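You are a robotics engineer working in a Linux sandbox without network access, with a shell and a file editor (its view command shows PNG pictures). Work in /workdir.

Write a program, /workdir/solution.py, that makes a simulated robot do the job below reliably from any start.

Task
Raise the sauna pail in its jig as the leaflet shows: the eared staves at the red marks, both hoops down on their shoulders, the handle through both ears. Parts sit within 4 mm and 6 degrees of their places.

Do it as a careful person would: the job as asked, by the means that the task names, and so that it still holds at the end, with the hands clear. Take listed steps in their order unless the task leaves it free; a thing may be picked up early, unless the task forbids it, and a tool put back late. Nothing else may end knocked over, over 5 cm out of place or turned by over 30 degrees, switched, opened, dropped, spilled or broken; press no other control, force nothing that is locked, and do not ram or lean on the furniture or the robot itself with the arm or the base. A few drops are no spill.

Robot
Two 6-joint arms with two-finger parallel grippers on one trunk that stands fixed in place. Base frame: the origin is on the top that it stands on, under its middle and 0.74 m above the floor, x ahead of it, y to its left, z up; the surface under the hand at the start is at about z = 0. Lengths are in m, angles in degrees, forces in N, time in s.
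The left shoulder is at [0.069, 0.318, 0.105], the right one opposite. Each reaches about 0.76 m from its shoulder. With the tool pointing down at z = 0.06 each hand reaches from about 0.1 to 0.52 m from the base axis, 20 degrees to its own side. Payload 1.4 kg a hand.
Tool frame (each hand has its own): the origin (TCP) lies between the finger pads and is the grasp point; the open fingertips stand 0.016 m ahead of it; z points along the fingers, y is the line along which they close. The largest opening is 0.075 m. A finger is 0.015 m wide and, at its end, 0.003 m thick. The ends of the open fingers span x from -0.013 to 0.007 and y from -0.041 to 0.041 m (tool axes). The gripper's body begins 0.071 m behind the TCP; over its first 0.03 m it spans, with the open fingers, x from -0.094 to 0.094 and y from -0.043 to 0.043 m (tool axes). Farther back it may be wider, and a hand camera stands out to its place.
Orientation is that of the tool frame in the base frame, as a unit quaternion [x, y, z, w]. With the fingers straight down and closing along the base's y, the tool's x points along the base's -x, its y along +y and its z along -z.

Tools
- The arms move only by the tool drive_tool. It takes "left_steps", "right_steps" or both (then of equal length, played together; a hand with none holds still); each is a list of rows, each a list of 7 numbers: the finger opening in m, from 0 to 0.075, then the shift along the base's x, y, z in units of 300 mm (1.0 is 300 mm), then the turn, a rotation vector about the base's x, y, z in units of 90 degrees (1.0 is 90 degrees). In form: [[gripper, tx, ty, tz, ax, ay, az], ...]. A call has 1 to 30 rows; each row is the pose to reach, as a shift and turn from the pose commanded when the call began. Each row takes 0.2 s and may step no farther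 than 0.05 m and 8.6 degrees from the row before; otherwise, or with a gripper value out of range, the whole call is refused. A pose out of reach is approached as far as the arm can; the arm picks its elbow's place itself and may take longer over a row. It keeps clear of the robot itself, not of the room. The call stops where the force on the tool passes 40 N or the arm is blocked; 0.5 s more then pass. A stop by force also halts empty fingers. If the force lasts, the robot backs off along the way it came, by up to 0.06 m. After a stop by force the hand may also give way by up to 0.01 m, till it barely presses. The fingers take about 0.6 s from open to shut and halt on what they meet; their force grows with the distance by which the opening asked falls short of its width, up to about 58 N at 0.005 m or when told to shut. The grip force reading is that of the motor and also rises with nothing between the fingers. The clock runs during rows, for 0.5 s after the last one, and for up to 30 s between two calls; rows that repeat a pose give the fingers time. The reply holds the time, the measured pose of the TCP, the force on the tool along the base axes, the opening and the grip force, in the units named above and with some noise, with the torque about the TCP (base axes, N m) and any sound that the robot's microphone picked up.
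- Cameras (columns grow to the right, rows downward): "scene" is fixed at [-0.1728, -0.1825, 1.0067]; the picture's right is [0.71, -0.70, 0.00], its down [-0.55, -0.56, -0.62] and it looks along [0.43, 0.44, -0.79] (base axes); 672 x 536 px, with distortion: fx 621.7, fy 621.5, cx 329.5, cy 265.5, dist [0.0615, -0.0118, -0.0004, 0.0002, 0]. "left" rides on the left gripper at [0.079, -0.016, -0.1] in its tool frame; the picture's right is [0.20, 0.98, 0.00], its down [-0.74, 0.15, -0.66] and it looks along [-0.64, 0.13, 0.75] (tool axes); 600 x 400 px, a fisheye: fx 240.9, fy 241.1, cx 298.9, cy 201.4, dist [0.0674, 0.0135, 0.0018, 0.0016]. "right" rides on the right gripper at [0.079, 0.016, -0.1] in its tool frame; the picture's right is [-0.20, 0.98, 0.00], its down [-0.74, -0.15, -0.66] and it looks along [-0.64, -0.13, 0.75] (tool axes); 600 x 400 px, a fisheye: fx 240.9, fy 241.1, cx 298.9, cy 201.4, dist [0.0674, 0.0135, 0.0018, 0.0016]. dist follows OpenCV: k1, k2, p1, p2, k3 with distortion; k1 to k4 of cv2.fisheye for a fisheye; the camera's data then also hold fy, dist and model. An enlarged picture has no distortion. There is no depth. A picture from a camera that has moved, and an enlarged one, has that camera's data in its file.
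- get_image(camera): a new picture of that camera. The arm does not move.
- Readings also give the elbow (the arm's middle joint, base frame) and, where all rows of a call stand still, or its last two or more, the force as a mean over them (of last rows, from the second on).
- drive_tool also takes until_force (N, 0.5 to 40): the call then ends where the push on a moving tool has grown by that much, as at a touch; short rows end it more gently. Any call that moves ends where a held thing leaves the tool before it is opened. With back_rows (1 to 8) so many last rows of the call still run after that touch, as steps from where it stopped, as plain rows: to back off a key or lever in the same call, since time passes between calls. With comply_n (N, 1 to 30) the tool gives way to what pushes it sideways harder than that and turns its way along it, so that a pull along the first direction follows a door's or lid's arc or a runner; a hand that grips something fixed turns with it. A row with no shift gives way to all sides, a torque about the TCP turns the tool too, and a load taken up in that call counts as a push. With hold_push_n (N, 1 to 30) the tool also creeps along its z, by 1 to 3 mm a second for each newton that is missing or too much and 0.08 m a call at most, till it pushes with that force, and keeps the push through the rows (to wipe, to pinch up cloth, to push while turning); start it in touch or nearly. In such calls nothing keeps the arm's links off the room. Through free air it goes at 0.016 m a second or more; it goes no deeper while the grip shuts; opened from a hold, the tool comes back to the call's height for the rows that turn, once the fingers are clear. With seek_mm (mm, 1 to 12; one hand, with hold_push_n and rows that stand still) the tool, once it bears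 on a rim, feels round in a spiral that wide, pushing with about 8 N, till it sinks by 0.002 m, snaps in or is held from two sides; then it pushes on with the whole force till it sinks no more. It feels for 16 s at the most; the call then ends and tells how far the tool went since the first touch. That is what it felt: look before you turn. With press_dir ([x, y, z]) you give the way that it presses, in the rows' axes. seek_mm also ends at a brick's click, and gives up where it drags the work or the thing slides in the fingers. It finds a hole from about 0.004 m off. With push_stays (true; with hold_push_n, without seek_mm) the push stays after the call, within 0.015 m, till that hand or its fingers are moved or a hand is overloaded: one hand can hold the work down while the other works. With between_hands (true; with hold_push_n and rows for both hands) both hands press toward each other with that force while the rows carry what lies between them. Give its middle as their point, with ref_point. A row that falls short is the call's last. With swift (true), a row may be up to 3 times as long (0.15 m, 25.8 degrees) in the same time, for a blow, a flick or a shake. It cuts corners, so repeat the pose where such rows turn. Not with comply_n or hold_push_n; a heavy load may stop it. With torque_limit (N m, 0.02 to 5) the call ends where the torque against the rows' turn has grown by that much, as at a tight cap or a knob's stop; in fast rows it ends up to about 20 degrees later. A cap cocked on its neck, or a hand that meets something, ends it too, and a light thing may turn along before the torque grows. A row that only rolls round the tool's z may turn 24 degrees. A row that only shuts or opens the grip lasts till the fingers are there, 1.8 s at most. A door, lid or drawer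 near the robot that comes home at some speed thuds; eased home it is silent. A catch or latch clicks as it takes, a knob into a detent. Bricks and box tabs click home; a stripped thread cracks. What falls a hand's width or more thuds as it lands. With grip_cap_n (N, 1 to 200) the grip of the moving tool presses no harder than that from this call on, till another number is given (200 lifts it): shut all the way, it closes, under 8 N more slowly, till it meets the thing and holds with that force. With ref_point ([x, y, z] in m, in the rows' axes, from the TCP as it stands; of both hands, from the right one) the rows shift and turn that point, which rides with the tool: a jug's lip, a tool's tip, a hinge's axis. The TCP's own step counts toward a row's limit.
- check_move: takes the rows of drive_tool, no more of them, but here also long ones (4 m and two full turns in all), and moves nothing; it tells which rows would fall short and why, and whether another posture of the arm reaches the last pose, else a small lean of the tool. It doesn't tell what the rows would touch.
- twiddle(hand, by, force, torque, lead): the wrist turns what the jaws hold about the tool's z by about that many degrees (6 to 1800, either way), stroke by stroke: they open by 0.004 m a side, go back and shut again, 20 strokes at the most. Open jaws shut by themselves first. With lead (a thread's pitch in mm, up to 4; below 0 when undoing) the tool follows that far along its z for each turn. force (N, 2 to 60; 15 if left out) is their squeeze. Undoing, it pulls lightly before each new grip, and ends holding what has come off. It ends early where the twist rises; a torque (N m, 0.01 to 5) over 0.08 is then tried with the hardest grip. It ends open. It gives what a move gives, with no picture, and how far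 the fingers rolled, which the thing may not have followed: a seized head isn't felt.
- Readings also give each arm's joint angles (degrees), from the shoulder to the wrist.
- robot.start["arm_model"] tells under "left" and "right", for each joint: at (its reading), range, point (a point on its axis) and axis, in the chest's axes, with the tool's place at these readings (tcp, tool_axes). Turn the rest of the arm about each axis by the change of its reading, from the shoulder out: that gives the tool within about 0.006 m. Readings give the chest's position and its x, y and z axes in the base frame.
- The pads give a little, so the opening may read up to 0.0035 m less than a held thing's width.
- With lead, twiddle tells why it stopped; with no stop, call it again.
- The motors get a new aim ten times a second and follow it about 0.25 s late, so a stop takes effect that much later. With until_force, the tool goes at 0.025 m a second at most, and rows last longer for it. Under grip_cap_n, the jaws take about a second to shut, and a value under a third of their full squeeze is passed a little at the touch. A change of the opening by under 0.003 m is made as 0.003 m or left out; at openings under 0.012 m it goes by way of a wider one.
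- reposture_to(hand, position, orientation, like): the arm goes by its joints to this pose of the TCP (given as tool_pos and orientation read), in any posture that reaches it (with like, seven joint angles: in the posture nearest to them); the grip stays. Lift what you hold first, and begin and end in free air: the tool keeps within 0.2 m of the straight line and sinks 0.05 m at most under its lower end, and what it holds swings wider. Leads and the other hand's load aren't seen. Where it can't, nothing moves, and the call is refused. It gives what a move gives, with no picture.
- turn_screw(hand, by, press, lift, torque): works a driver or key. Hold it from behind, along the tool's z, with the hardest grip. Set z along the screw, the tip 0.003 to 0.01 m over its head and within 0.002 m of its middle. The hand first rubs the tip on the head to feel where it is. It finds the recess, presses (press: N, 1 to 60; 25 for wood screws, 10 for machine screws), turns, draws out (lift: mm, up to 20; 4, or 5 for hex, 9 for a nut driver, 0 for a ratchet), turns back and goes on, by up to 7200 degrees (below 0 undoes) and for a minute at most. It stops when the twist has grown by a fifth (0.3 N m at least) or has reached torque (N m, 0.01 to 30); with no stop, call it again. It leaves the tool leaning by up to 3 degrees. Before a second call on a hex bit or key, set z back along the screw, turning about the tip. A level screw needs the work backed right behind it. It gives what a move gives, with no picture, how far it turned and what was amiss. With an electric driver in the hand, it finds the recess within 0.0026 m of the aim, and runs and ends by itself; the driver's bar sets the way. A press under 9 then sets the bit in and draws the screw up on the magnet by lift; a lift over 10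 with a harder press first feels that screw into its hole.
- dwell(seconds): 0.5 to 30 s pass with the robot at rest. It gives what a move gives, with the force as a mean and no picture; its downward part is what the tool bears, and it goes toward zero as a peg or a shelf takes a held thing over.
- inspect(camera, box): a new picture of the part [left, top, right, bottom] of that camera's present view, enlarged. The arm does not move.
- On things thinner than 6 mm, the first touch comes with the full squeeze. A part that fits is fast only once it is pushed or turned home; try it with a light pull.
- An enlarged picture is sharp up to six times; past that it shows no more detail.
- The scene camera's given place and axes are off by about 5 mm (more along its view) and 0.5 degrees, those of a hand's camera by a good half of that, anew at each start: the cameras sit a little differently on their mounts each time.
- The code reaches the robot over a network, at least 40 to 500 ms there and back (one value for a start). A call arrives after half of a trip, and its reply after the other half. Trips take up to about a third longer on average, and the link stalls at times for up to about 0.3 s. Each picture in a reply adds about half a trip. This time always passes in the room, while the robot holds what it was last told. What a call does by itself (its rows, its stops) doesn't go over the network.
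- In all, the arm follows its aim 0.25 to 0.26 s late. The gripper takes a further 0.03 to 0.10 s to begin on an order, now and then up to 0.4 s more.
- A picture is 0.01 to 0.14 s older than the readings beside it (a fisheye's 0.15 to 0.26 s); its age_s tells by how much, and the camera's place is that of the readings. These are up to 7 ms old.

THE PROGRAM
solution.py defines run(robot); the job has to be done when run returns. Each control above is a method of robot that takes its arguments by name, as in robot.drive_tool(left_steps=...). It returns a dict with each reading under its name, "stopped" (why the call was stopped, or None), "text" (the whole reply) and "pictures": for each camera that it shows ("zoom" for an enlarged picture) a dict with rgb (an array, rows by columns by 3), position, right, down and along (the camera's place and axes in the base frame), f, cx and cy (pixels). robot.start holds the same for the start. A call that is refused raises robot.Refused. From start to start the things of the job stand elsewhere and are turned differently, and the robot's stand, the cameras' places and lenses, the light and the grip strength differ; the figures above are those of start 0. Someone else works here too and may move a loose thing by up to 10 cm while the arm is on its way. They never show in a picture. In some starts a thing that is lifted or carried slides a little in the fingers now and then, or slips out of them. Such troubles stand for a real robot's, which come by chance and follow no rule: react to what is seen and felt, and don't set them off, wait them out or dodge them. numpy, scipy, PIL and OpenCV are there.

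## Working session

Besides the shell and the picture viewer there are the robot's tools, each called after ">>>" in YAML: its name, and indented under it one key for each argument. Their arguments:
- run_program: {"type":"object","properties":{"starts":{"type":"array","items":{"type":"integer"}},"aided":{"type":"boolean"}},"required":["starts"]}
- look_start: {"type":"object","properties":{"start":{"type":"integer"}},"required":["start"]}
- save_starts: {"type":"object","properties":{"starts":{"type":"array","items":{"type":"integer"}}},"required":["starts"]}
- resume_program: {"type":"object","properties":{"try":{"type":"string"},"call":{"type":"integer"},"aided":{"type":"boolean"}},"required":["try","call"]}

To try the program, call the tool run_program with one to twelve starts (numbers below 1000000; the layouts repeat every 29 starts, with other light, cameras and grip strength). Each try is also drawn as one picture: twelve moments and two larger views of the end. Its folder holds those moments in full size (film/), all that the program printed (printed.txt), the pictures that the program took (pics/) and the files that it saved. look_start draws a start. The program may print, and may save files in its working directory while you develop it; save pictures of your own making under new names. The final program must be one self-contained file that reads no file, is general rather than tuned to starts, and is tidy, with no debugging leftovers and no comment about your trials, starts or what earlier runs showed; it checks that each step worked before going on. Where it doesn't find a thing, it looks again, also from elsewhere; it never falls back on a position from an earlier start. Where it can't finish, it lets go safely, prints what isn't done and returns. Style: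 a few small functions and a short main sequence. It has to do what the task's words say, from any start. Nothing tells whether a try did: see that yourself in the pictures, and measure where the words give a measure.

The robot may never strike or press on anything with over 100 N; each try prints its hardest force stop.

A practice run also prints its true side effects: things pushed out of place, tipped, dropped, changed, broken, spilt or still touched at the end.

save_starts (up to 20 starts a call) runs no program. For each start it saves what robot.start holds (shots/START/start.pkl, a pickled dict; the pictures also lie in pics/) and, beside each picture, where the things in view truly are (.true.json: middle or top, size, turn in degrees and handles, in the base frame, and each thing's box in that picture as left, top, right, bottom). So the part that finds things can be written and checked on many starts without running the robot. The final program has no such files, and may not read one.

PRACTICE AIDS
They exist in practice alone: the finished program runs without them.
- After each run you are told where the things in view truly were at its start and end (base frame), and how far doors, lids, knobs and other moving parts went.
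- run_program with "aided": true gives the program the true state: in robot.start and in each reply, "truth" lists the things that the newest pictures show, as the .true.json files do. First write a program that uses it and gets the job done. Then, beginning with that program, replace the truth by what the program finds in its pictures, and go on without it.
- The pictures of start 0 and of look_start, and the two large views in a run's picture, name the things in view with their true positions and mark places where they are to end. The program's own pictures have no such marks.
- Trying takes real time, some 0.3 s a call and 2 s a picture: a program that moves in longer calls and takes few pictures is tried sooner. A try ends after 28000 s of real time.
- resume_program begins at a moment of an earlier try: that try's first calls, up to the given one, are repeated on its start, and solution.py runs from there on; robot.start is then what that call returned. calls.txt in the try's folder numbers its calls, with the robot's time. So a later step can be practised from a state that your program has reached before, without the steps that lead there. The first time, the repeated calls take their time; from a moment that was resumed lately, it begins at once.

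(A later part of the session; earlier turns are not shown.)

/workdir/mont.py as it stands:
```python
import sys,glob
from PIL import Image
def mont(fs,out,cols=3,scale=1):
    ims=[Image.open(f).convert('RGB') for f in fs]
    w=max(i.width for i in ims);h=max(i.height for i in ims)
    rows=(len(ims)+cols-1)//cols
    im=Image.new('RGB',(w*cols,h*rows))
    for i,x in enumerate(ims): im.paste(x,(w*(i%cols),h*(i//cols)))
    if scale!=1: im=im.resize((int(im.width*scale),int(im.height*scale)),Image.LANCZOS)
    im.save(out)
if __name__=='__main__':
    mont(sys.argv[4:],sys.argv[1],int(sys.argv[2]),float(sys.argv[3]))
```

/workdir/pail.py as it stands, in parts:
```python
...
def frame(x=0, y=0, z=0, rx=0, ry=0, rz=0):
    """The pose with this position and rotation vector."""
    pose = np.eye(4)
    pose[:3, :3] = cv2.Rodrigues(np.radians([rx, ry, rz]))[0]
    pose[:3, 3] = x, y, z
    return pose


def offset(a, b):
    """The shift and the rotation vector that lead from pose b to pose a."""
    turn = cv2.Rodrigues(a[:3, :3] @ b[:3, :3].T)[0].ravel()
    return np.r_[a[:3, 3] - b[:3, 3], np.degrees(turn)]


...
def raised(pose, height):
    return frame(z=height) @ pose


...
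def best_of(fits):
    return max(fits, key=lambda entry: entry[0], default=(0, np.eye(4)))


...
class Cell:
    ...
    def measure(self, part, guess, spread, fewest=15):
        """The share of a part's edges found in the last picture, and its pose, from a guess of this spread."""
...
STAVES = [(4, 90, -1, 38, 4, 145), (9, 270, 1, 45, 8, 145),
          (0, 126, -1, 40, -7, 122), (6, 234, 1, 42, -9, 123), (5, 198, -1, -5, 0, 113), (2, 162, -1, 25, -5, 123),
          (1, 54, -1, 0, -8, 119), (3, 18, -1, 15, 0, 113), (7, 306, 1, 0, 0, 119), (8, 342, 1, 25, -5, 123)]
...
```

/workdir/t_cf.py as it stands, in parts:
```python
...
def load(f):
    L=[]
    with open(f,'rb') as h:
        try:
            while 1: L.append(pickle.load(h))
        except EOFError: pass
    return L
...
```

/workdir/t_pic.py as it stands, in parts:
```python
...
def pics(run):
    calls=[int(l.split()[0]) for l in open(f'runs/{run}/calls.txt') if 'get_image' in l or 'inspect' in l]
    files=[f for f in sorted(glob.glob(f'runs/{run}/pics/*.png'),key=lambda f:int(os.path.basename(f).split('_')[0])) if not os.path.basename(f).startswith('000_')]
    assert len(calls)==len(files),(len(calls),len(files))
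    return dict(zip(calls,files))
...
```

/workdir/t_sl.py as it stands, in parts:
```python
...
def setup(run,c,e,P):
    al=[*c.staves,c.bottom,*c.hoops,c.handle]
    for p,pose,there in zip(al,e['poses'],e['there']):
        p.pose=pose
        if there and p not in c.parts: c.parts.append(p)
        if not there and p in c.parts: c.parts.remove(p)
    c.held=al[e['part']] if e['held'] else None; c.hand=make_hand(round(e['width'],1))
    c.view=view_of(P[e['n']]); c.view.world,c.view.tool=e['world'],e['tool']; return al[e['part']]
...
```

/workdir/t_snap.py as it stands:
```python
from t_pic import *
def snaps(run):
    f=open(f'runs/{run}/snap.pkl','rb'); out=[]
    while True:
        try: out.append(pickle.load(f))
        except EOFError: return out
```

```bash
cd /workdir; cp pail.py old/pail_042.py; rm -rf old/src_042; cp -r src old/src_042; awk '/^== 7 /,/^== 8 /' runs/042_start79/log.txt | grep -v "jig " | cut -c1-150 | head -150
```

```text
== 7 the stave at 198 degrees: call 201, 729s
   route 43 rows 2.1s
   [205] plain stave 0.83 n150 [-0.18  0.18 -0.07 -0.01 -0.13 -0.04]
   [205] plain stave 0.83 n150 [ 0.05  0.05 -0.02 -0.   -0.03 -0.  ]
   settle 2.28 in 0
   settle 0.68 in 0
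   [210] plain stave 0.83 n145 [ 0.14 -0.15  0.08  0.01  0.02  0.07]
   [210] plain stave 0.83 n145 [ 0.01 -0.05  0.02  0.01  0.    0.01]
   near True [-0.12 -0.03  0.44 -0.03  0.04 -0.23] 6 6
   width 7.0
   [215] plain stave 0.79 n180 [-0.26 -0.4  -0.12  0.19  0.11 -0.75]
   [215] plain stave 0.82 n180 [-0.25 -0.19 -1.29  0.15  0.38 -0.75]
   [215] plain stave 0.82 n180 [-0.47 -0.73 -4.68  0.15  0.37 -0.88]
   [215] plain stave 0.51 n168 [ 1.13  0.79  4.42 -2.83  1.58 -0.72]
   [215] plain stave 0.52 n165 [ 1.02  0.69  3.81 -2.02  0.8  -1.26]
   [215] plain stave 0.56 n162 [ 0.95  0.18  1.02 -1.8   0.58 -1.32]
   [214] plain stave 0.79 n151 [ 0.02 -0.65 -0.07  0.61  0.1  -0.56]
   [214] plain stave 0.83 n150 [-0.29 -0.66  0.29  0.59  0.3  -0.48]
   [214] plain stave 0.82 n148 [-0.8  -0.42 -3.85  0.65  0.53 -0.46]
   [214] plain stave 0.82 n146 [-1.39 -0.17 -7.98  0.7   0.77 -0.44]
   [214] plain stave 0.74 n148 [ -2.61   0.36 -10.7    1.21   2.88  -0.91]
   [214] plain stave 0.72 n130 [ -4.58   0.82 -12.95   1.51   4.39  -0.8 ]
   route 25 rows 0.8s
   [219] plain stave 0.89 n187 [-0.61 -0.21 -0.34 -0.08  0.03 -0.03]
   [219] plain stave 0.89 n186 [-0.51 -0.02 -1.61 -0.17  0.25  0.  ]
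   [219] plain stave 0.89 n186 [-0.25 -0.16 -6.81 -0.15  0.24 -0.02]
   [219] plain stave 0.88 n187 [ -0.01  -0.29 -11.89  -0.11   0.22  -0.06]
   [219] plain stave 0.87 n187 [  0.23  -0.41 -16.96  -0.07   0.21  -0.1 ]
   [219] plain stave 0.56 n163 [-0.33  0.14  4.46 -0.09 -0.41  0.08]
   [218] plain stave 0.83 n151 [-0.2  -0.05 -0.01  0.06 -0.06  0.06]
   [218] plain stave 0.81 n149 [-1.4   0.05  2.13  0.05  0.15  0.23]
   [218] plain stave 0.84 n148 [-1.35  0.19 -3.01  0.07  0.26  0.22]
   [218] plain stave 0.83 n148 [-1.3   0.33 -8.18  0.08  0.36  0.24]
   [218] plain stave 0.71 n147 [-0.6   0.25 -8.67 -0.06 -0.49  0.31]
   [218] plain stave 0.65 n147 [ -2.63   0.37 -10.08   0.15   2.44   0.34]
   settle 0.85 in 2
   [223] plain stave 0.80 n192 [-0.16 -0.31 -0.26 -0.05  0.   -0.13]
   [223] plain stave 0.83 n191 [ 0.16 -0.02 -1.57 -0.12  0.06 -0.05]
   [223] plain stave 0.83 n191 [ 0.49 -0.14 -6.91 -0.1   0.06 -0.08]
   [223] plain stave 0.81 n191 [  0.81  -0.26 -12.16  -0.06   0.05  -0.14]
   [223] plain stave 0.79 n191 [  1.11  -0.37 -17.39  -0.02   0.03  -0.18]
   [223] plain stave 0.48 n164 [-1.67  0.12  5.28 -0.01 -1.31  0.14]
   [222] plain stave 0.76 n123 [-0.06 -0.04  0.01  0.14 -0.01  0.16]
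   [222] plain stave 0.78 n118 [-0.93  0.04  1.87  0.22  0.53  0.25]
   [222] plain stave 0.79 n121 [-0.93  0.18 -3.47  0.13  0.33  0.33]
   [222] plain stave 0.78 n118 [-0.77  0.32 -8.8   0.18  0.54  0.31]
   [222] plain stave 0.67 n116 [-0.    0.25 -8.52  0.15  0.06  0.25]
   [222] plain stave 0.62 n115 [  0.01   0.35 -12.09   0.13   0.09   0.3 ]
   settle 0.45 in 2
   [227] plain stave 0.78 n191 [-0.2  -0.25 -0.26 -0.09  0.1  -0.22]
   [227] plain stave 0.82 n191 [-0.03  0.01 -1.49 -0.18  0.37 -0.15]
   [227] plain stave 0.81 n191 [ 0.27 -0.11 -6.89 -0.16  0.37 -0.17]
   [227] plain stave 0.60 n175 [-0.32 -0.06 -4.67 -0.33  0.81 -0.45]
   [227] plain stave 0.54 n169 [-2.79  0.43 17.5  -0.49 -0.95  0.18]
   [227] plain stave 0.53 n166 [-2.17  0.3  12.23 -0.38  0.75 -0.11]
   [226] plain stave 0.69 n108 [-0.03  0.01 -0.04  0.06  0.02 -0.03]
   [226] plain stave 0.76 n106 [-0.97  0.07  2.11  0.16  0.92  0.04]
   [226] plain stave 0.76 n107 [-0.93  0.21 -2.9   0.3   1.6  -0.02]
   [226] plain stave 0.79 n106 [-1.33  0.38 -7.7   0.19  1.37  0.1 ]
   [226] plain stave 0.00 n99 [ 2.3   0.47 -6.66  0.29 -7.09 -0.16]
   [226] plain stave 0.50 n115 [-11.61  -0.02  -7.37  -0.37   0.59  -0.35]
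   SLID at call 227 plain stave [-2.1   0.22  4.27  0.19  1.37  0.1 ]
   near False [ 0.37  0.99 -3.97  1.14  0.29 -0.04] 3 2.5
   [229] plain stave 0.50 n178 [-0.03 -0.77 -0.49  0.29 -0.14 -0.44]
   [229] plain stave 0.81 n192 [ 2.3  -0.1  -6.06 -0.32 -0.95 -0.27]
   [229] plain stave 0.80 n192 [  2.59  -0.21 -11.35  -0.29  -0.96  -0.3 ]
   [229] plain stave 0.53 n169 [-0.84  0.45 18.22 -0.67 -2.27  0.19]
   [229] plain stave 0.54 n170 [-0.43  0.32 12.96 -0.63 -2.27  0.18]
   [229] plain stave 0.56 n167 [-0.05  0.2   7.73 -0.57 -2.27  0.11]
   [228] plain stave 0.65 n109 [ 0.11 -0.2   0.15  0.29 -0.01  0.1 ]
   [228] plain stave 0.76 n106 [-0.89 -0.1   3.87  0.41  0.81  0.13]
   [228] plain stave 0.76 n105 [-0.89  0.05 -1.29  0.48  1.07  0.12]
   [228] plain stave 0.77 n106 [-1.38  0.26 -5.8   0.43  1.23  0.13]
   [228] plain stave 0.54 n102 [ 0.63  0.45 -9.32  0.11 -5.42  0.01]
   [228] plain stave 0.00 n96 [ 7.77  0.69 -8.45  0.74 -9.79 -0.14]
   SLID at call 229 plain stave [ 0.08  0.04  0.07  0.11  0.28 -0.14]
   settle 0.28 in 4
   [235] plain stave 0.56 n195 [ 0.4   0.12  0.2  -0.54 -0.11 -0.15]
   [235] plain stave 0.80 n188 [ 2.25 -0.13 -6.55 -0.24 -1.48 -0.09]
   [235] plain stave 0.70 n187 [ 1.96 -0.13 -6.    0.81 -2.05 -0.22]
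   [235] plain stave 0.54 n167 [-0.28  0.3  11.84 -1.59 -1.56  0.05]
   [235] plain stave 0.58 n170 [-0.3   0.29 12.42 -0.48 -2.34  0.14]
   [235] plain stave 0.58 n170 [ 0.13  0.17  7.01 -0.47 -2.35  0.12]
   [234] plain stave 0.71 n113 [ 0.27 -0.2   0.22  0.12  0.01  0.11]
   [234] plain stave 0.81 n112 [-0.47 -0.07  3.55  0.37  0.8   0.02]
   [234] plain stave 0.83 n107 [-0.79  0.14 -0.83  0.49  1.32  0.06]
   [234] plain stave 0.85 n107 [-0.81  0.31 -6.14  0.48  1.42  0.06]
   [234] plain stave 0.82 n106 [ -1.04   0.48 -11.08   0.47   1.56   0.13]
   [234] plain stave 0.76 n106 [ -1.35   0.52 -11.45   0.32   1.18   0.36]
   SLID at call 235 plain stave [ 0.55  0.   -0.77  0.24 -0.06 -0.03]
   near True [0.27 0.57 0.33 0.   0.05 0.06] 3 2.5
   [238] plain stave 0.46 n172 [-0.51 -0.8  -0.66 -0.02 -0.14 -0.12]
   [238] plain stave 0.72 n180 [ 1.87 -0.09 -5.56 -0.6  -1.36 -0.09]
   [238] plain stave 0.76 n187 [  2.21  -0.2  -10.76  -0.23  -1.65  -0.22]
   [238] plain stave 0.48 n132 [-0.9   0.35 13.4  -1.18  0.69 -0.2 ]
   [238] plain stave 0.57 n148 [-0.27  0.08  2.74 -0.57  0.11 -0.07]
   [238] plain stave 0.51 n144 [ 2.73  0.2   7.73 -0.38 -3.37 -0.56]
   [237] plain stave 0.00 n97 [ 0.3   0.01  0.2   0.04 -0.02 -0.03]
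   SLID at call 238 plain stave [ 1.67 -0.29 -4.78 -0.23 -1.65 -0.22]
   near False [-1.87 -1.84  6.62 -1.72  0.27  0.21] 4 3
   [243] plain stave 0.79 n193 [ 0.34  0.2   0.21 -0.43  0.19  0.11]
   [243] plain stave 0.79 n188 [ 0.    0.05  0.78 -0.46  0.45  0.06]
   [243] plain stave 0.78 n188 [ 0.29 -0.07 -4.56 -0.44  0.45  0.02]
   [243] plain stave 0.77 n187 [ 0.56 -0.19 -9.85 -0.4   0.44 -0.03]
   [243] plain stave 0.77 n187 [  0.84  -0.3  -15.15  -0.37   0.44  -0.06]
   [243] plain stave 0.45 n146 [-0.67  0.36 14.24 -0.66  0.25 -0.28]
   [242] plain stave 0.62 n109 [ 0.34  0.01  0.2  -0.26 -0.01  0.24]
   [242] plain stave 0.75 n105 [-0.42  0.12  3.19  0.21  2.01  0.09]
   [242] plain stave 0.72 n105 [-0.65  0.31 -1.79  0.21  2.17  0.08]
   [242] plain stave 0.74 n105 [-0.66  0.44 -7.28  0.17  2.14  0.14]
   [242] plain stave 0.00 n97 [ 5.8   0.61 -6.17  0.28 -8.68  0.14]
   [242] plain stave 0.52 n112 [-9.83  0.18 -9.55 -0.51 -0.04 -0.31]
   SLID at call 243 plain stave [-0.42  0.12  3.19  0.21  2.01  0.09]
   settle 0.46 in 2
   [247] plain stave 0.54 n174 [ 0.03 -0.62 -0.41 -0.27  0.01 -0.61]
   [247] plain stave 0.86 n188 [ 0.67 -0.05 -3.58 -0.65 -1.86 -0.  ]
   [247] plain stave 0.84 n189 [ 1.01 -0.17 -8.98 -0.63 -1.86 -0.05]
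   [247] plain stave 0.60 n179 [ 0.59 -0.1  -4.83 -0.28 -2.04 -0.34]
   [247] plain stave 0.48 n168 [-1.6   0.38 15.61 -0.62 -3.04 -0.14]
   [247] plain stave 0.48 n170 [-0.88  0.25 10.45 -0.58 -3.2  -0.14]
   [246] plain stave 0.75 n112 [ 0.27 -0.11  0.22  0.33 -0.04  0.11]
   [246] plain stave 0.83 n109 [-0.86 -0.02  2.81  0.28  0.17  0.35]
   [246] plain stave 0.82 n105 [-0.93  0.2  -1.42  0.68  1.44  0.1 ]
   [246] plain stave 0.85 n109 [-1.11  0.3  -6.97  0.29  0.47  0.43]
   [246] plain stave 0.85 n108 [ -1.18   0.46 -12.01   0.29   0.59   0.47]
   [246] plain stave 0.74 n105 [ -1.3    0.55 -12.06   0.49   1.14   0.44]
   SLID at call 247 plain stave [-1.41  0.11  1.4  -0.36 -1.4   0.43]
   near False [ 1.59 -3.78 -1.7  -1.15 -0.65 -0.47] 3 2.5
   [249] plain stave 0.71 n187 [ 0.45 -1.05 -0.54  0.07 -0.11 -0.44]
   [249] plain stave 0.87 n189 [ 2.2  -0.1  -5.45 -0.32 -0.4  -0.2 ]
   [249] plain stave 0.86 n189 [  2.53  -0.21 -10.81  -0.29  -0.4   -0.23]
   [249] plain stave 0.85 n189 [  2.85  -0.32 -16.16  -0.26  -0.39  -0.27]
   [249] plain stave 0.54 n168 [-0.18  0.32 13.59 -0.37 -1.47 -0.16]
   [249] plain stave 0.56 n170 [-0.02  0.18  8.57 -0.09  0.   -0.04]
   [248] plain stave 0.75 n110 [ 0.13 -0.23  0.17  0.36 -0.03  0.  ]
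   [248] plain stave 0.80 n107 [-1.18 -0.09  3.69  0.33  0.13  0.23]
   [248] plain stave 0.84 n109 [-1.25  0.07 -1.25  0.33  0.27  0.27]
   [248] plain stave 0.85 n108 [-1.15  0.21 -6.59  0.33  0.36  0.27]
   [248] plain stave 0.77 n105 [-1.29  0.3  -6.31  0.54  0.9   0.22]
   [248] plain stave 0.76 n104 [ -1.28   0.45 -11.5    0.53   0.96   0.26]
   SLID at call 249 plain stave [ 0.08  0.   -0.09  0.02 -0.04  0.07]
   settle 0.44 in 4
   [255] plain stave 0.69 n165 [ 0.28 -0.97 -0.54  0.11 -0.07 -0.63]
   [255] plain stave 0.85 n168 [ 2.05 -0.12 -5.46 -0.3  -0.33 -0.2 ]
   [255] plain stave 0.83 n168 [  2.36  -0.23 -10.81  -0.29  -0.33  -0.26]
   [255] plain stave 0.82 n168 [  2.67  -0.35 -16.12  -0.25  -0.33  -0.3 ]
   [255] plain stave 0.51 n147 [-0.3   0.11  3.82 -0.52  1.95 -0.23]
   [255] plain stave 0.52 n145 [-0.46  0.07  2.09  0.14  1.49 -0.28]
   [254] plain stave 0.71 n106 [ 0.16 -0.17  0.26  0.62 -0.07 -0.18]
   [254] plain stave 0.72 n106 [-0.14 -0.11  1.37  0.41 -1.01 -0.07]
```

View /workdir/runs/042_start79/film.png

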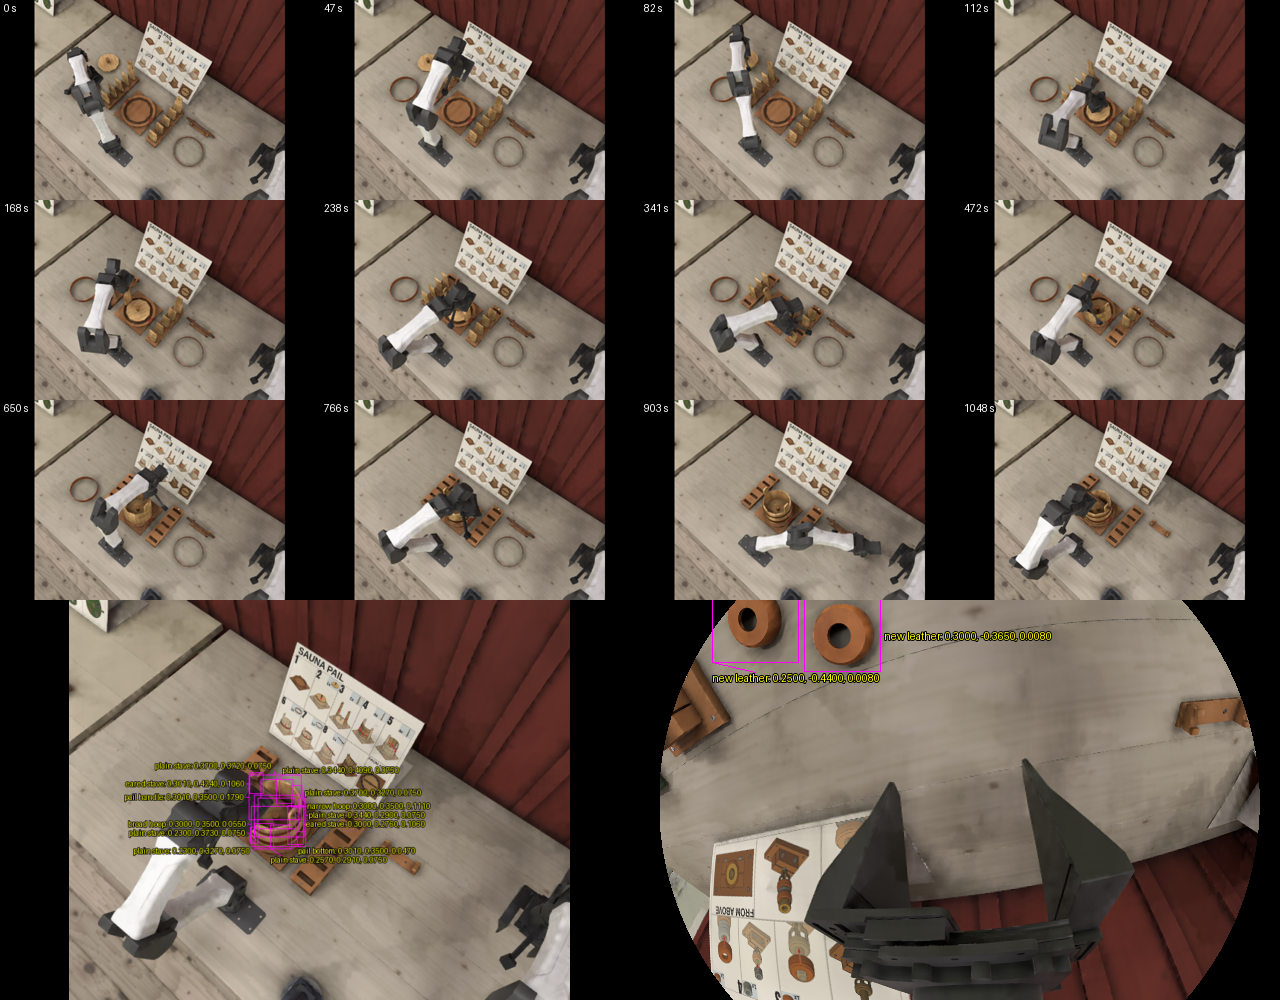

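```bash
cd /workdir; cat > t_ff.py <<'E'
from t_sl import *
import glob,itertools
for f in sorted(glob.glob('runs/0[34]*_*/snap.pkl')):
    run=f.split('/')[1]
    if run<'035': continue
    E=[e for e in snaps(run) if e['part']<10 and e['held']]
    G=[list(g) for _,g in itertools.groupby(E,key=lambda e:e['n'])]
    def summ(g):
        st=g[0]; sl=max(g[1:],key=lambda e:e['r'][0]) if len(g)>1 else None
        return st['r'][0],(sl['r'][0] if sl else 0),(offset(sl['r'][1]@inv(st['guess']),np.eye(4))[[0,2,4]] if sl else np.zeros(3))
    for i,g in enumerate(G):
        if not g[0]['fisheye']: continue
        h=summ(g); sc=summ(G[i-1]) if i and not G[i-1][0]['fisheye'] and G[i-1][0]['n']==g[0]['n']+1 else (0,0,np.zeros(3))
        hs=h[1]>max(.45,h[0])+.1; ss=sc[1]>max(.45,sc[0])+.1
        if hs:
            print(run,g[0]['n'],[q[1] for q in STAVES if q[0]==g[0]['part']][0],'scene %.2f %.2f'%sc[:2],np.round(sc[2],1),'*' if ss else ' ','hand %.2f %.2f'%h[:2],np.round(h[2],1))
E
python3 t_ff.py
```

```text
035_start31 350 306 scene 0.81 0.84 [-3.7  3.3 -0.6]   hand 0.51 0.75 [-3.2  1.8 -0.6]
035_start32 168 234 scene 0.74 0.86 [ 2.3  3.2 -0.1] * hand 0.56 0.73 [-2.9 -2.4  0.5]
035_start32 175 234 scene 0.76 0.86 [ 3.   2.4 -0.4] * hand 0.41 0.65 [-3.5 -1.6  0.8]
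035_start32 178 234 scene 0.70 0.82 [ 3.3  2.  -0.9] * hand 0.44 0.62 [-3.2 -2.1  0.8]
035_start41 363 306 scene 0.00 0.00 [0. 0. 0.]   hand 0.50 0.63 [ 1.  -1.2  0.9]
035_start41 370 306 scene 0.00 0.00 [0. 0. 0.]   hand 0.64 0.77 [-0.8  0.8 -1.4]
035_start43 108 270 scene 0.00 0.00 [0. 0. 0.]   hand 0.31 0.66 [ 6.2  4.1 -4.5]
035_start43 133 270 scene 0.00 0.00 [0. 0. 0.]   hand 0.66 0.76 [2.2 4.4 0.7]
035_start43 178 270 scene 0.71 0.82 [ 0.2  4.1 -1.8] * hand 0.63 0.76 [-0.5 -3.4  1.3]
035_start51 176 234 scene 0.67 0.80 [0.8 3.9 0.3] * hand 0.61 0.73 [-2.3 -2.   0.6]
035_start51 210 198 scene 0.88 0.86 [ 0.4 -3.1 -0.2]   hand 0.69 0.81 [-2.1 -1.7  0.7]
035_start51 218 198 scene 0.71 0.85 [ 2.8 -2.9 -1. ] * hand 0.58 0.70 [-1.8  2.5  2.3]
035_start51 220 198 scene 0.63 0.89 [ 1.8 -1.9 -2.4] * hand 0.60 0.71 [-1.7  2.   2.2]
035_start51 228 198 scene 0.51 0.83 [ 1.7 -0.9 -2.1] * hand 0.67 0.82 [-2.2  1.9  1.9]
036_start44 168 234 scene 0.54 0.55 [ 3.4 -0.8 -4.6]   hand 0.72 0.84 [-2.2  2.8  2. ]
037_start56 207 234 scene 0.91 0.93 [-0.1  0.  -0.4]   hand 0.62 0.74 [-1.2  2.1  1.5]
037_start57 110 270 scene 0.78 0.83 [ 3.6  3.2 -0.1]   hand 0.64 0.75 [0.3 1.8 1.3]
037_start57 377 18 scene 0.26 0.28 [ 4.3  1.6 -0.2]   hand 0.76 0.89 [0.5 3.9 0.1]
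037_start61 102 90 scene 0.00 0.00 [0. 0. 0.]   hand 0.49 0.64 [6.  1.3 2.7]
037_start61 133 90 scene 0.00 0.00 [0. 0. 0.]   hand 0.58 0.71 [9.8 8.2 1.5]
037_start61 167 90 scene 0.00 0.00 [0. 0. 0.]   hand 0.58 0.69 [6.3 8.  0.5]
037_start61 271 90 scene 0.00 0.00 [0. 0. 0.]   hand 0.49 0.66 [-1.1 -0.9  8.2]
039_start68 213 126 scene 0.21 1.00 [11.  12.8 -5.2] * hand 0.65 0.83 [-2.3 -1.8  0.4]
041_start20 127 270 scene 0.06 0.31 [10.5 18.7 -7.7]   hand 0.23 0.63 [ 10.7  14.4 -14.4]
041_start20 131 270 scene 0.07 0.09 [ 2.5  5.6 -1. ]   hand 0.70 0.81 [ 4.1  6.5 -2.1]
041_start20 275 198 scene 0.70 0.70 [ 0.4 -0.1  0. ]   hand 0.59 0.69 [-0.  -1.8  1.1]
041_start33 128 270 scene 0.00 0.00 [0. 0. 0.]   hand 0.60 0.73 [-0.9 -0.9  1.2]
041_start33 163 126 scene 0.00 0.00 [0. 0. 0.]   hand 0.62 0.73 [ 2.  -3.5 -1.5]
041_start33 361 306 scene 0.00 0.00 [0. 0. 0.]   hand 0.61 0.79 [-2.7 -0.8  1. ]
041_start42 372 306 scene 0.00 0.00 [0. 0. 0.]   hand 0.54 0.67 [0.5 2.3 1.3]
042_start70 383 306 scene 0.00 0.00 [0. 0. 0.]   hand 0.50 0.64 [1.  1.5 0.3]
042_start72 202 234 scene 0.69 0.79 [-2.9 -2.6  0.6] * hand 0.52 0.71 [1.8 4.2 0.3]
042_start76 392 342 scene 0.58 0.78 [-3.9  5.4  0. ] * hand 0.52 0.73 [ 2.6 -3.5  0.7]
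042_start78 379 306 scene 0.00 0.00 [0. 0. 0.]   hand 0.56 0.66 [ 0.4 -0.5  1.2]
042_start79 226 198 scene 0.78 0.82 [-0.  -1.5  0.4]   hand 0.69 0.79 [-2.1  4.3  1.4]
042_start79 228 198 scene 0.50 0.81 [ 2.3 -6.1 -0.9] * hand 0.65 0.77 [-2.1  6.2  1.2]
042_start79 234 198 scene 0.56 0.80 [ 2.3 -6.5 -1.5] * hand 0.71 0.85 [-1.5  5.8  1.4]
042_start79 242 198 scene 0.79 0.79 [0.  0.8 0.4]   hand 0.62 0.75 [-0.4  3.2  2. ]
042_start79 246 198 scene 0.54 0.86 [ 0.7 -3.6 -1.9] * hand 0.75 0.85 [-2.   5.   0.5]
042_start79 248 198 scene 0.71 0.87 [ 2.2 -5.5 -0.4] * hand 0.75 0.85 [-2.1  5.4  0.4]
042_start79 256 198 scene 0.84 0.85 [ 0.1 -0.2 -0.1]   hand 0.68 0.79 [-2.3  5.8  0.1]
042_start79 280 198 scene 0.84 0.85 [ 0.1 -0.4 -0. ]   hand 0.55 0.67 [-2.8  6.1 -0.3]
042_start80 353 306 scene 0.81 0.80 [-0.2  0.5  1.1]   hand 0.51 0.63 [ 0.6 -0.8  1. ]
042_start81 211 234 scene 0.00 0.00 [0. 0. 0.]   hand 0.39 0.59 [-0.5  0.1  2.8]
```

```bash
cd /workdir; awk '/^== 13 /,/^== 15 /' runs/042_start81/log.txt | grep -v "jig " | grep -E "near|TROUB|==|settle" | cut -c1-150 | head -60; echo; awk '/^== 15 /,/^== 16 /' runs/042_start79/log.txt | grep -E "near|TROUB|==|settle" | cut -c1-150
```

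```text
== 13 the broad hoop: call 451, 1514s
   settle 2.93 in 2
   settle 0.28 in 0
   near True [-0.18 -0.16  0.19  0.01 -0.1  -0.01] 6 6
   settle 0.25 in 5
   settle 0.32 in 1
   near True [-0.3   0.18  0.39 -0.05  0.1  -0.13] 3 2.5
   near True [-0.53 -0.52  0.49 -0.38  0.29 -0.11] 4 3
== 14 its seat: call 537, 1721s
   near False [-0.17 -0.41  4.04  1.1  -0.52  0.  ] 3.5 3
   near False [-0.07  0.48  4.66 -0.09 -0.49 -0.  ] 3.5 3
   settle 0.28 in 3
   settle 0.62 in 3
   near False [ 0.17 -0.46  4.19  1.16 -0.8   0.  ] 3.5 3
   near False [-0.07  0.5   4.88 -0.34 -0.34 -0.  ] 3.5 3
   settle 0.56 in 2
   settle 0.66 in 1
   near False [-0.1  -0.33  4.78  1.44 -0.74 -0.  ] 3.5 3
   near True [ 0.46  0.38  1.61 -0.3  -0.12 -0.  ] 3.5 3
== 15 the narrow hoop: call 591, 1938s

== 15 the narrow hoop: call 556, 1717s
   settle 2.29 in 1
   TROUBLE at call 566: the way is blocked
   settle 2.12 in 0
   settle 0.88 in 0
   near True [ 0.45  0.53 -0.08 -0.13  0.22  0.05] 6 6
   settle 0.38 in 2
   settle 0.65 in 4
   near True [-0.3  -0.01 -0.67  0.41  0.09 -0.06] 3 2.5
   near True [-0.49  0.35  0.33 -0.08 -0.05 -0.27] 4 3
== 16 its seat: call 640, 1934s
```

```bash
cd /workdir; awk '/^== 14 /,/^== 15 /' runs/042_start81/log.txt | cut -c1-110 | head -64; cat ov.sh; grep -h -A40 "^== 1[46] " runs/04[12]_start*/log.txt | grep -E "near.*3.5 3" | awk '{print}' | cut -c1-70 | head -50
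```

```text
== 14 its seat: call 537, 1721s
   route 22 rows 0.7s
   [539] jig 0.87 n748 [ 0.16  0.02 -0.31 -0.11 -0.11 -0.1 ]
   [539] broad hoop 0.60 n174 [ 0.26  0.23  0.66 -0.1   0.2  -0.  ]
   [539] broad hoop 0.60 n178 [ 0.15 -0.14 -5.73  0.46 -0.23  0.  ]
   [539] broad hoop 0.60 n179 [ -0.17  -0.41 -11.96   1.1   -0.52   0.  ]
   [539] broad hoop 0.36 n175 [ 0.16  0.41  1.06  0.12 -0.12 -0.  ]
   [539] broad hoop 0.38 n177 [ 0.07  0.22 -5.65  0.67 -0.54  0.  ]
   [539] broad hoop 0.33 n187 [ 0.28  0.48 -0.12 -1.09  1.01  0.  ]
   [539] broad hoop 0.31 n188 [-0.1   0.25 -4.15  0.17  0.07 -0.  ]
   [539] broad hoop 0.29 n190 [-0.32  0.09 -7.91  1.35 -0.25  0.  ]
   near False [-0.17 -0.41  4.04  1.1  -0.52  0.  ] 3.5 3
   [540] jig 0.85 n892 [-0.    0.    0.89 -0.02  0.01  0.04]
   [540] broad hoop 0.77 n207 [ 0.43  0.19  1.32  0.1  -0.22  0.  ]
   [540] broad hoop 0.77 n208 [-0.07  0.48 -3.34 -0.09 -0.49 -0.  ]
   [540] broad hoop 0.43 n216 [ 0.42  0.14  0.55 -0.32 -1.04  0.  ]
   [540] broad hoop 0.50 n221 [ 0.14  0.17  0.34 -0.53 -1.03 -0.  ]
   [540] broad hoop 0.48 n224 [-0.24  0.48 -4.68 -0.69 -0.89 -0.  ]
   [540] broad hoop 0.37 n240 [ 0.35  0.23 -0.52  0.9   1.56 -0.  ]
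   [540] broad hoop 0.40 n249 [-0.3  -0.1  -3.04  0.25  0.94  0.  ]
   [540] broad hoop 0.36 n255 [-0.73 -0.12 -7.96  0.99  0.21 -0.  ]
   near False [-0.07  0.48  4.66 -0.09 -0.49 -0.  ] 3.5 3
   route 31 rows 0.7s
   [543] jig 0.92 n277 [-0.11 -0.3   0.06 -0.05 -0.05  0.01]
   [543] broad hoop 0.00 n35 [0. 0. 0. 0. 0. 0.]
   [543] broad hoop 0.00 n38 [0. 0. 0. 0. 0. 0.]
   [543] broad hoop 0.00 n43 [0. 0. 0. 0. 0. 0.]
   [543] broad hoop 0.00 n47 [0. 0. 0. 0. 0. 0.]
   [543] broad hoop 0.00 n34 [-0.36 -1.62 -1.8  -0.83 -1.83  0.  ]
   [543] broad hoop 0.00 n46 [-0.41 -1.14 -5.97  2.84 -0.44 -0.  ]
   [543] broad hoop 0.26 n59 [-0.36 -0.82 -4.68  1.24 -0.68  0.  ]
   [543] broad hoop 0.18 n63 [-0.15 -0.42 -2.34 -0.31 -0.58 -0.  ]
   [544] jig 0.89 n856 [ 0.    0.    0.57 -0.02  0.02  0.04]
   [544] broad hoop 0.30 n121 [ 0.26  0.16  1.05 -0.25  0.45  0.  ]
   [544] broad hoop 0.30 n122 [-0.23  0.38 -3.34 -0.48  0.02 -0.  ]
   [544] broad hoop 0.30 n123 [-0.72  0.58 -7.67 -0.7  -0.44 -0.  ]
   [544] broad hoop 0.25 n124 [ -1.06   0.83 -11.43  -1.04  -1.17  -0.  ]
   [544] broad hoop 0.19 n130 [-0.17  0.55 -4.56 -1.01 -0.97  0.  ]
   [544] broad hoop 0.20 n132 [-0.59  0.82 -8.84 -1.28 -1.54 -0.  ]
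   [544] broad hoop 0.21 n150 [-0.26  0.1  -2.    0.57  0.1  -0.  ]
   [544] broad hoop 0.24 n178 [-0.12  0.28 -5.58  1.33  1.03 -0.  ]
   width 0.0
   route 41 rows 0.8s
   [548] jig 0.92 n513 [ 0.14  0.45 -0.23  0.25  0.01  0.08]
   settle 0.28 in 3
   route 60 rows 1.0s
   [557] jig 0.80 n495 [ 0.91  0.44 -0.52  0.08 -0.22 -0.16]
   settle 0.62 in 3
   route 69 rows 1.3s
   [567] jig 0.88 n752 [-0.03  0.11 -0.21 -0.01  0.02  0.03]
   [567] broad hoop 0.61 n173 [ 0.62 -0.12  1.33 -0.07 -0.08  0.  ]
   [567] broad hoop 0.61 n176 [ 0.4  -0.29 -5.11  0.63 -0.49  0.  ]
   [567] broad hoop 0.63 n180 [  0.17  -0.46 -11.81   1.16  -0.8    0.  ]
   [567] broad hoop 0.33 n175 [ 0.18  0.43  0.27 -0.4   0.28 -0.  ]
   [567] broad hoop 0.34 n177 [ 0.18  0.14 -6.17  0.21 -0.42 -0.  ]
   [567] broad hoop 0.30 n187 [ 0.42  0.44 -0.57 -0.97  1.41 -0.  ]
   [567] broad hoop 0.32 n189 [ 0.13  0.25 -4.67  0.37  0.78 -0.  ]
   [567] broad hoop 0.32 n190 [-0.26  0.06 -8.44  1.09 -0.36 -0.  ]
   near False [ 0.17 -0.46  4.19  1.16 -0.8   0.  ] 3.5 3
   [568] jig 0.86 n891 [-0.    0.    0.84 -0.02  0.01  0.04]
   [568] broad hoop 0.76 n207 [ 0.38  0.28  1.97 -0.16 -0.12  0.  ]
   [568] broad hoop 0.77 n207 [-0.07  0.5  -3.12 -0.34 -0.34 -0.  ]
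   [568] broad hoop 0.45 n213 [-0.06  0.15 -1.25  0.17 -0.18  0.  ]
   [568] broad hoop 0.49 n220 [ 0.11  0.14 -0.15 -0.24 -1.03  0.  ]
#!/bin/bash
# usage: ov.sh run cols scale n1 n2 ...
r=$(ls -d /workdir/runs/$1*|head -1); c=$2; s=$3; shift 3; f=""
for n in "$@"; do f="$f $r/ov/$(printf %04d $((10#$n))).jpg"; done
python3 /workdir/mont.py /workdir/v/a.png $c $s $f
   near True [-0.04 -0.27  1.86 -0.1  -0.73 -0.  ] 3.5 3
   near True [-0.39  0.03  2.37  0.19 -0.92  0.  ] 3.5 3
   near True [ 0.27 -0.31  1.11  0.24  0.06  0.  ] 3.5 3
   near True [ 0.15  0.27  0.56 -0.33  0.13 -0.  ] 3.5 3
   near True [-0.2   0.32  0.74 -0.53 -0.23  0.  ] 3.5 3
   near True [-0.25  0.05  1.78  0.01 -0.48 -0.  ] 3.5 3
   near True [ 0.2   0.13  0.8   0.05  0.18 -0.  ] 3.5 3
   near True [-0.16  0.13  0.67 -0.16 -0.11  0.  ] 3.5 3
   near True [-0.   -0.14  2.13  0.29 -0.49 -0.  ] 3.5 3
   near True [-0.23  0.2   0.14 -0.22 -0.1   0.  ] 3.5 3
   near True [-0.01 -0.1   2.51  0.62 -0.46  0.  ] 3.5 3
   near True [ 0.58 -0.46  1.83  0.89  0.11  0.  ] 3.5 3
   near True [-0.22 -0.01  1.75 -0.04 -0.78  0.  ] 3.5 3
   near True [-0.06  0.28  0.44 -0.28  0.15 -0.  ] 3.5 3
   near True [ 0.09 -0.1   0.56 -0.28  0.06  0.  ] 3.5 3
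   near True [ 0.44  0.01  0.02 -0.    0.18 -0.  ] 3.5 3
   near True [ 0.    0.11  1.56 -0.26 -0.67  0.  ] 3.5 3
   near True [-0.42  0.48  0.81 -0.18 -0.2   0.  ] 3.5 3
   near True [-0.06  0.46  1.34 -0.04 -0.07  0.  ] 3.5 3
   near True [ 0.11 -0.01  1.45  0.63 -0.19  0.  ] 3.5 3
   near True [-0.11  0.23  0.86  0.02 -0.37  0.  ] 3.5 3
   near True [-0.2  -0.13  1.86  0.05 -0.31  0.  ] 3.5 3
   near True [-0.1   0.32  0.13 -0.63 -0.25  0.  ] 3.5 3
   near True [-0.53  0.38  1.11 -0.14 -0.42  0.  ] 3.5 3
   near True [ 0.2  -0.19  1.62  0.22 -0.44 -0.  ] 3.5 3
   near True [-0.26  0.06  0.52 -0.21 -0.04  0.  ] 3.5 3
   near True [ 0.13  0.02  1.2  -0.05  0.01 -0.  ] 3.5 3
   near True [-0.16  0.16  1.01  0.28 -0.13  0.  ] 3.5 3
   near False [-0.17 -0.41  4.04  1.1  -0.52  0.  ] 3.5 3
   near False [-0.07  0.48  4.66 -0.09 -0.49 -0.  ] 3.5 3
   near True [ 0.02 -0.15  1.62  0.24 -0.25 -0.  ] 3.5 3
```

```bash
cd /workdir; grep -l "was not down" runs/0[234]*/printed.txt; cat t_snap.py; cat > t_hs.py <<'E'
from t_sl import *
import glob
from multiprocessing import Pool
S.fit=S._fit
SP=[(0.5,0.5,3,1,1,.01),(0.5,0.5,5,.4,.4,.01),(0.4,0.4,6,.3,.3,.01)]
def job(run):
    P=pics(run); c=load(f'runs/{run}/ck14.pkl'); seen=set(); out=[]
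    for e in snaps(run):
        if e['part'] in (11,12) and not e['held'] and tuple(e['spread'])==SP[0] and e['n'] not in seen:
            seen.add(e['n']); h=setup(run,c,e,P); seat=frame(z=44 if e['part']==11 else 104); row=[]
            for sp in SP:
                for rep in range(2):
                    s,p=best_of(c.measure(h,raised(seat,z),sp,55) for z in range(0,64,8)); row.append((s,norm(offset(p,seat)[:3])))
            out.append((run,e['n'],e['part'],e['fisheye'],row))
    return out
if __name__=='__main__':
    runs=[f.split('/')[1] for f in sorted(glob.glob('runs/04[12]_*/snap.pkl')+glob.glob('runs/037_*/snap.pkl'))]
    for out in Pool(4).imap(job,runs):
        for run,n,part,fe,row in out: print(run,n,part,'hand' if fe else 'scen',*['%.2f %4.1f%s'%(s,d,' |' if i%2 else ',') for i,(s,d) in enumerate(row)],flush=True)
E
nproc; timeout 570 python3 t_hs.py
```

```text
runs/031_start14/printed.txt
runs/031_start2/printed.txt
runs/031_start22/printed.txt
runs/031_start3/printed.txt
runs/031_start9/printed.txt
runs/042_start81/printed.txt
from t_pic import *
def snaps(run):
    f=open(f'runs/{run}/snap.pkl','rb'); out=[]
    while True:
        try: out.append(pickle.load(f))
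        except EOFError: return out
2
037_start54 485 11 hand 0.63  2.7, 0.63  2.7 | 0.62  2.1, 0.63  2.1 | 0.63  1.5, 0.61  1.5 |
037_start54 559 12 hand 0.69  0.4, 0.67  0.4 | 0.68  0.5, 0.68  0.5 | 0.67  0.6, 0.66  0.6 |
037_start55 500 11 hand 0.67  0.9, 0.68  0.9 | 0.68  1.1, 0.69  0.7 | 0.68  0.7, 0.68  1.0 |
037_start55 574 12 hand 0.66  0.4, 0.67  0.4 | 0.66  0.8, 0.66  0.6 | 0.66  0.7, 0.66  0.7 |
037_start56 524 11 hand 0.61  2.4, 0.61  2.3 | 0.61  0.2, 0.60  0.4 | 0.61  0.3, 0.61  0.3 |
037_start56 597 12 hand 0.65  0.3, 0.63  0.6 | 0.65  0.4, 0.65  0.3 | 0.64  0.3, 0.65  0.3 |
037_start57 550 11 hand 0.70  1.7, 0.71  1.7 | 0.70  0.7, 0.70  1.0 | 0.70  1.0, 0.70  1.2 |
037_start57 623 12 hand 0.71  1.5, 0.72  1.5 | 0.72  0.6, 0.74  0.6 | 0.71  0.7, 0.72  0.7 |
037_start58 508 11 hand 0.57  4.6, 0.56  1.9 | 0.54  2.3, 0.55  2.5 | 0.56  2.1, 0.56  2.1 |
037_start58 581 12 hand 0.57  0.9, 0.56  1.0 | 0.56  1.7, 0.54  2.1 | 0.56  1.7, 0.55  1.9 |
037_start59 503 11 hand 0.58  1.1, 0.58  4.2 | 0.58  1.6, 0.58  1.2 | 0.58  1.3, 0.59  1.4 |
037_start59 578 12 hand 0.63  0.8, 0.62  0.8 | 0.64  1.1, 0.64  1.0 | 0.64  1.0, 0.63  1.0 |
037_start60 520 11 hand 0.72  1.6, 0.71  1.5 | 0.73  0.9, 0.73  0.9 | 0.72  0.5, 0.72  0.5 |
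037_start60 592 12 hand 0.73  0.6, 0.73  0.6 | 0.73  0.8, 0.73  0.7 | 0.73  0.8, 0.72  0.8 |
037_start61 726 11 hand 0.60  3.3, 0.60  2.6 | 0.60  1.2, 0.61  1.2 | 0.59  1.6, 0.60  1.3 |
037_start61 800 12 hand 0.61  1.2, 0.61  2.8 | 0.61  2.1, 0.61  2.2 | 0.61  1.8, 0.61  1.7 |
037_start62 488 11 hand 0.61  0.3, 0.62  0.3 | 0.63  0.5, 0.63  0.3 | 0.63  0.3, 0.63  0.4 |
037_start62 558 12 hand 0.66  0.7, 0.67  0.7 | 0.67  0.5, 0.67  0.5 | 0.67  0.5, 0.66  0.5 |
041_start18 489 11 hand 0.59  3.6, 0.60  1.2 | 0.60  1.2, 0.61  1.2 | 0.61  1.4, 0.61  1.1 |
041_start18 567 12 hand 0.55  1.0, 0.56  2.4 | 0.55  1.8, 0.55  1.3 | 0.53  1.5, 0.53  1.6 |
041_start20 552 11 hand 0.72  0.6, 0.72  1.1 | 0.71  1.0, 0.72  0.7 | 0.70  0.7, 0.71  0.6 |
041_start20 623 12 hand 0.75  0.7, 0.74  0.7 | 0.74  1.1, 0.74  1.1 | 0.75  1.2, 0.76  1.1 |
041_start33 494 11 hand 0.66  0.8, 0.65  0.8 | 0.64  1.2, 0.65  1.2 | 0.65  1.3, 0.65  1.3 |
041_start33 611 12 hand 0.63  1.8, 0.63  1.8 | 0.60  1.1, 0.61  1.1 | 0.62  1.3, 0.62  1.2 |
041_start42 506 11 hand 0.63  0.8, 0.62  0.8 | 0.64  0.9, 0.64  0.9 | 0.64  1.0, 0.64  1.0 |
041_start42 576 12 hand 0.65  0.6, 0.65  0.6 | 0.66  0.9, 0.66  0.8 | 0.65  0.8, 0.65  0.8 |
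042_start70 534 11 hand 0.60  0.8, 0.60  0.8 | 0.61  1.0, 0.62  1.0 | 0.61  1.0, 0.61  1.0 |
042_start70 615 12 hand 0.68  0.5, 0.68  0.5 | 0.66  0.6, 0.67  0.7 | 0.68  0.5, 0.68  0.5 |
042_start71 502 11 hand 0.71  3.3, 0.72  3.4 | 0.72  1.7, 0.71  1.7 | 0.71  1.2, 0.70  1.0 |
042_start71 585 12 hand 0.76  1.2, 0.76  1.3 | 0.75  1.2, 0.75  1.2 | 0.73  1.2, 0.73  1.2 |
042_start72 514 11 hand 0.69  3.7, 0.67  0.4 | 0.67  0.5, 0.68  0.5 | 0.68  0.9, 0.67  0.8 |
042_start72 592 12 hand 0.73  0.5, 0.72  0.5 | 0.72  0.8, 0.72  0.8 | 0.72  0.9, 0.73  0.9 |
042_start73 511 11 hand 0.66  0.6, 0.67  0.6 | 0.66  1.1, 0.66  0.9 | 0.67  0.9, 0.67  1.0 |
042_start73 585 12 hand 0.74  0.4, 0.73  0.4 | 0.74  0.5, 0.73  0.5 | 0.74  0.4, 0.73  0.5 |
042_start74 514 11 hand 0.65  1.5, 0.64  1.5 | 0.64  1.0, 0.64  1.0 | 0.65  1.0, 0.65  1.1 |
042_start74 588 12 hand 0.65  1.1, 0.66  1.9 | 0.67  1.0, 0.68  1.0 | 0.68  1.2, 0.66  1.0 |
042_start75 532 11 hand 0.60  1.4, 0.58  2.9 | 0.61  1.5, 0.60  1.5 | 0.61  1.6, 0.59  1.6 |
042_start75 607 12 hand 0.57  0.6, 0.59  1.5 | 0.58  0.5, 0.57  0.5 | 0.57  0.7, 0.58  0.6 |
042_start76 497 11 hand 0.70  0.9, 0.70  0.9 | 0.68  1.1, 0.69  1.1 | 0.68  0.8, 0.68  1.0 |
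042_start76 575 12 hand 0.63  1.7, 0.63  0.4 | 0.64  1.5, 0.65  1.6 | 0.64  1.3, 0.63  1.2 |
042_start78 505 11 hand 0.58  1.7, 0.59  1.7 | 0.58  0.9, 0.59  1.1 | 0.59  1.0, 0.58  1.1 |
042_start78 577 12 hand 0.62  1.3, 0.62  1.3 | 0.60  1.2, 0.61  1.2 | 0.61  1.2, 0.61  1.3 |
042_start79 556 11 hand 0.66  1.6, 0.67  1.6 | 0.65  1.3, 0.65  1.3 | 0.64  1.1, 0.64  0.7 |
042_start79 642 12 hand 0.69  1.1, 0.69  1.1 | 0.68  0.7, 0.68  0.7 | 0.69  0.7, 0.69  0.8 |
042_start80 474 11 hand 0.61  3.9, 0.61  1.2 | 0.61  1.7, 0.61  1.7 | 0.61  1.4, 0.61  1.5 |
042_start80 548 12 hand 0.67  1.0, 0.66  1.0 | 0.67  0.7, 0.67  0.7 | 0.66  0.5, 0.66  0.5 |
042_start81 539 11 hand 0.61  0.8, 0.61  4.1 | 0.63  1.0, 0.62  1.3 | 0.61  1.5, 0.61  1.4 |
042_start81 540 11 scen 0.77  4.7, 0.77  4.7 | 0.79  1.7, 0.79  1.6 | 0.77  4.0, 0.78  1.9 |
042_start81 543 11 hand 0.24 43.3, 0.22 42.2 | 0.21 41.7, 0.33 38.5 | 0.21 43.9, 0.15 45.1 |
042_start81 544 11 scen 0.30  1.2, 0.30  1.3 | 0.30  4.8, 0.30  6.3 | 0.31  3.7, 0.31  3.7 |
042_start81 567 11 hand 0.63  4.3, 0.62  4.2 | 0.61  1.6, 0.62  2.2 | 0.62  2.0, 0.61  2.0 |
042_start81 568 11 scen 0.77  4.9, 0.77  4.9 | 0.78  4.5, 0.78  4.6 | 0.78  3.8, 0.78  3.8 |
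042_start81 570 11 hand 0.33 41.9, 0.32 41.9 | 0.23 42.0, 0.26 42.1 | 0.22 43.3, 0.22 43.5 |
042_start81 571 11 scen 0.29  1.2, 0.30  8.3 | 0.29  6.6, 0.29  6.6 | 0.30  2.9, 0.28  3.1 |
042_start81 590 11 hand 0.63  4.9, 0.63  4.7 | 0.60  2.1, 0.60  2.0 | 0.59  2.0, 0.59  1.8 |
042_start81 591 11 scen 0.81  1.7, 0.81  1.7 | 0.81  5.7, 0.81  5.8 | 0.81  3.9, 0.81  2.1 |
042_start81 692 12 hand 0.65  0.3, 0.63  0.3 | 0.66  0.7, 0.64  0.7 | 0.64  0.9, 0.63  0.8 |
```

```bash
cd /workdir; for s in 14 2 22 3 9; do echo "-- $s"; awk '/^== 1[46] /{p=1} /^== 1[57] /{p=0} p' runs/031_start$s/log.txt | grep -E "near|==" | cut -c1-90 | head -12; done; grep -l "hoop.*down" runs/0[012]*/printed.txt | head -20
```

```text
-- 14
== 14 its seat: call 568, 1793s
   near True [-0.17  0.36  0.61 -0.26 -0.27  0.  ] 3.5 3
   near True [ 0.1  -0.12  2.    0.55 -0.49 -0.  ] 3.5 3
== 16 its seat: call 669, 2073s
   near True [-0.21  0.31 -0.38 -0.48 -0.04  0.  ] 3.5 3
   near True [-0.12  0.27  0.03 -0.39  0.22  0.  ] 3.5 3
-- 2
== 14 its seat: call 488, 1553s
   near True [-0.1   0.33  0.78 -0.03  0.12 -0.  ] 3.5 3
   near True [-0.22 -0.04  2.34  0.31 -0.36  0.  ] 3.5 3
== 16 its seat: call 628, 1888s
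   near True [-0.05  0.47  0.21 -0.3   0.03 -0.  ] 3.5 3
   near True [ 0.02  0.22  1.09 -0.09 -0.02 -0.  ] 3.5 3
-- 22
== 14 its seat: call 506, 1767s
   near True [ 0.03  0.26  0.78 -0.37  0.01 -0.  ] 3.5 3
   near True [-0.23 -0.08  2.06  0.05 -0.42  0.  ] 3.5 3
== 16 its seat: call 593, 1996s
   near True [-0.12  0.02  0.66 -0.27  0.13  0.  ] 3.5 3
   near True [-0.    0.1   1.34 -0.17  0.24 -0.  ] 3.5 3
-- 3
== 14 its seat: call 512, 1808s
   near True [-0.13  0.13  2.35  0.64 -0.54  0.  ] 3.5 3
   near False [ 0.04 -0.49  4.85  1.46 -1.22  0.  ] 3.5 3
   near True [ 0.25 -0.16  1.34  0.11  0.52  0.  ] 3.5 3
== 16 its seat: call 606, 2113s
   near True [-0.32 -0.    0.73  0.06 -0.11  0.  ] 3.5 3
   near True [ 0.25  0.34  1.08 -0.08 -0.15  0.  ] 3.5 3
-- 9
== 14 its seat: call 481, 1801s
   near False [-0.25 -0.17  3.68  1.2  -0.54 -0.  ] 3.5 3
   near False [ 0.13 -0.92  4.34  1.4  -0.24 -0.  ] 3.5 3
   near False [ 0.01 -0.65  3.78  1.27 -0.81  0.  ] 3.5 3
   near True [ 0.02  0.11  2.96  0.82 -0.42 -0.  ] 3.5 3
== 16 its seat: call 585, 2088s
   near True [-0.28 -0.14  0.54 -0.2   0.04  0.  ] 3.5 3
runs/024_start12/printed.txt
runs/024_start22/printed.txt
```

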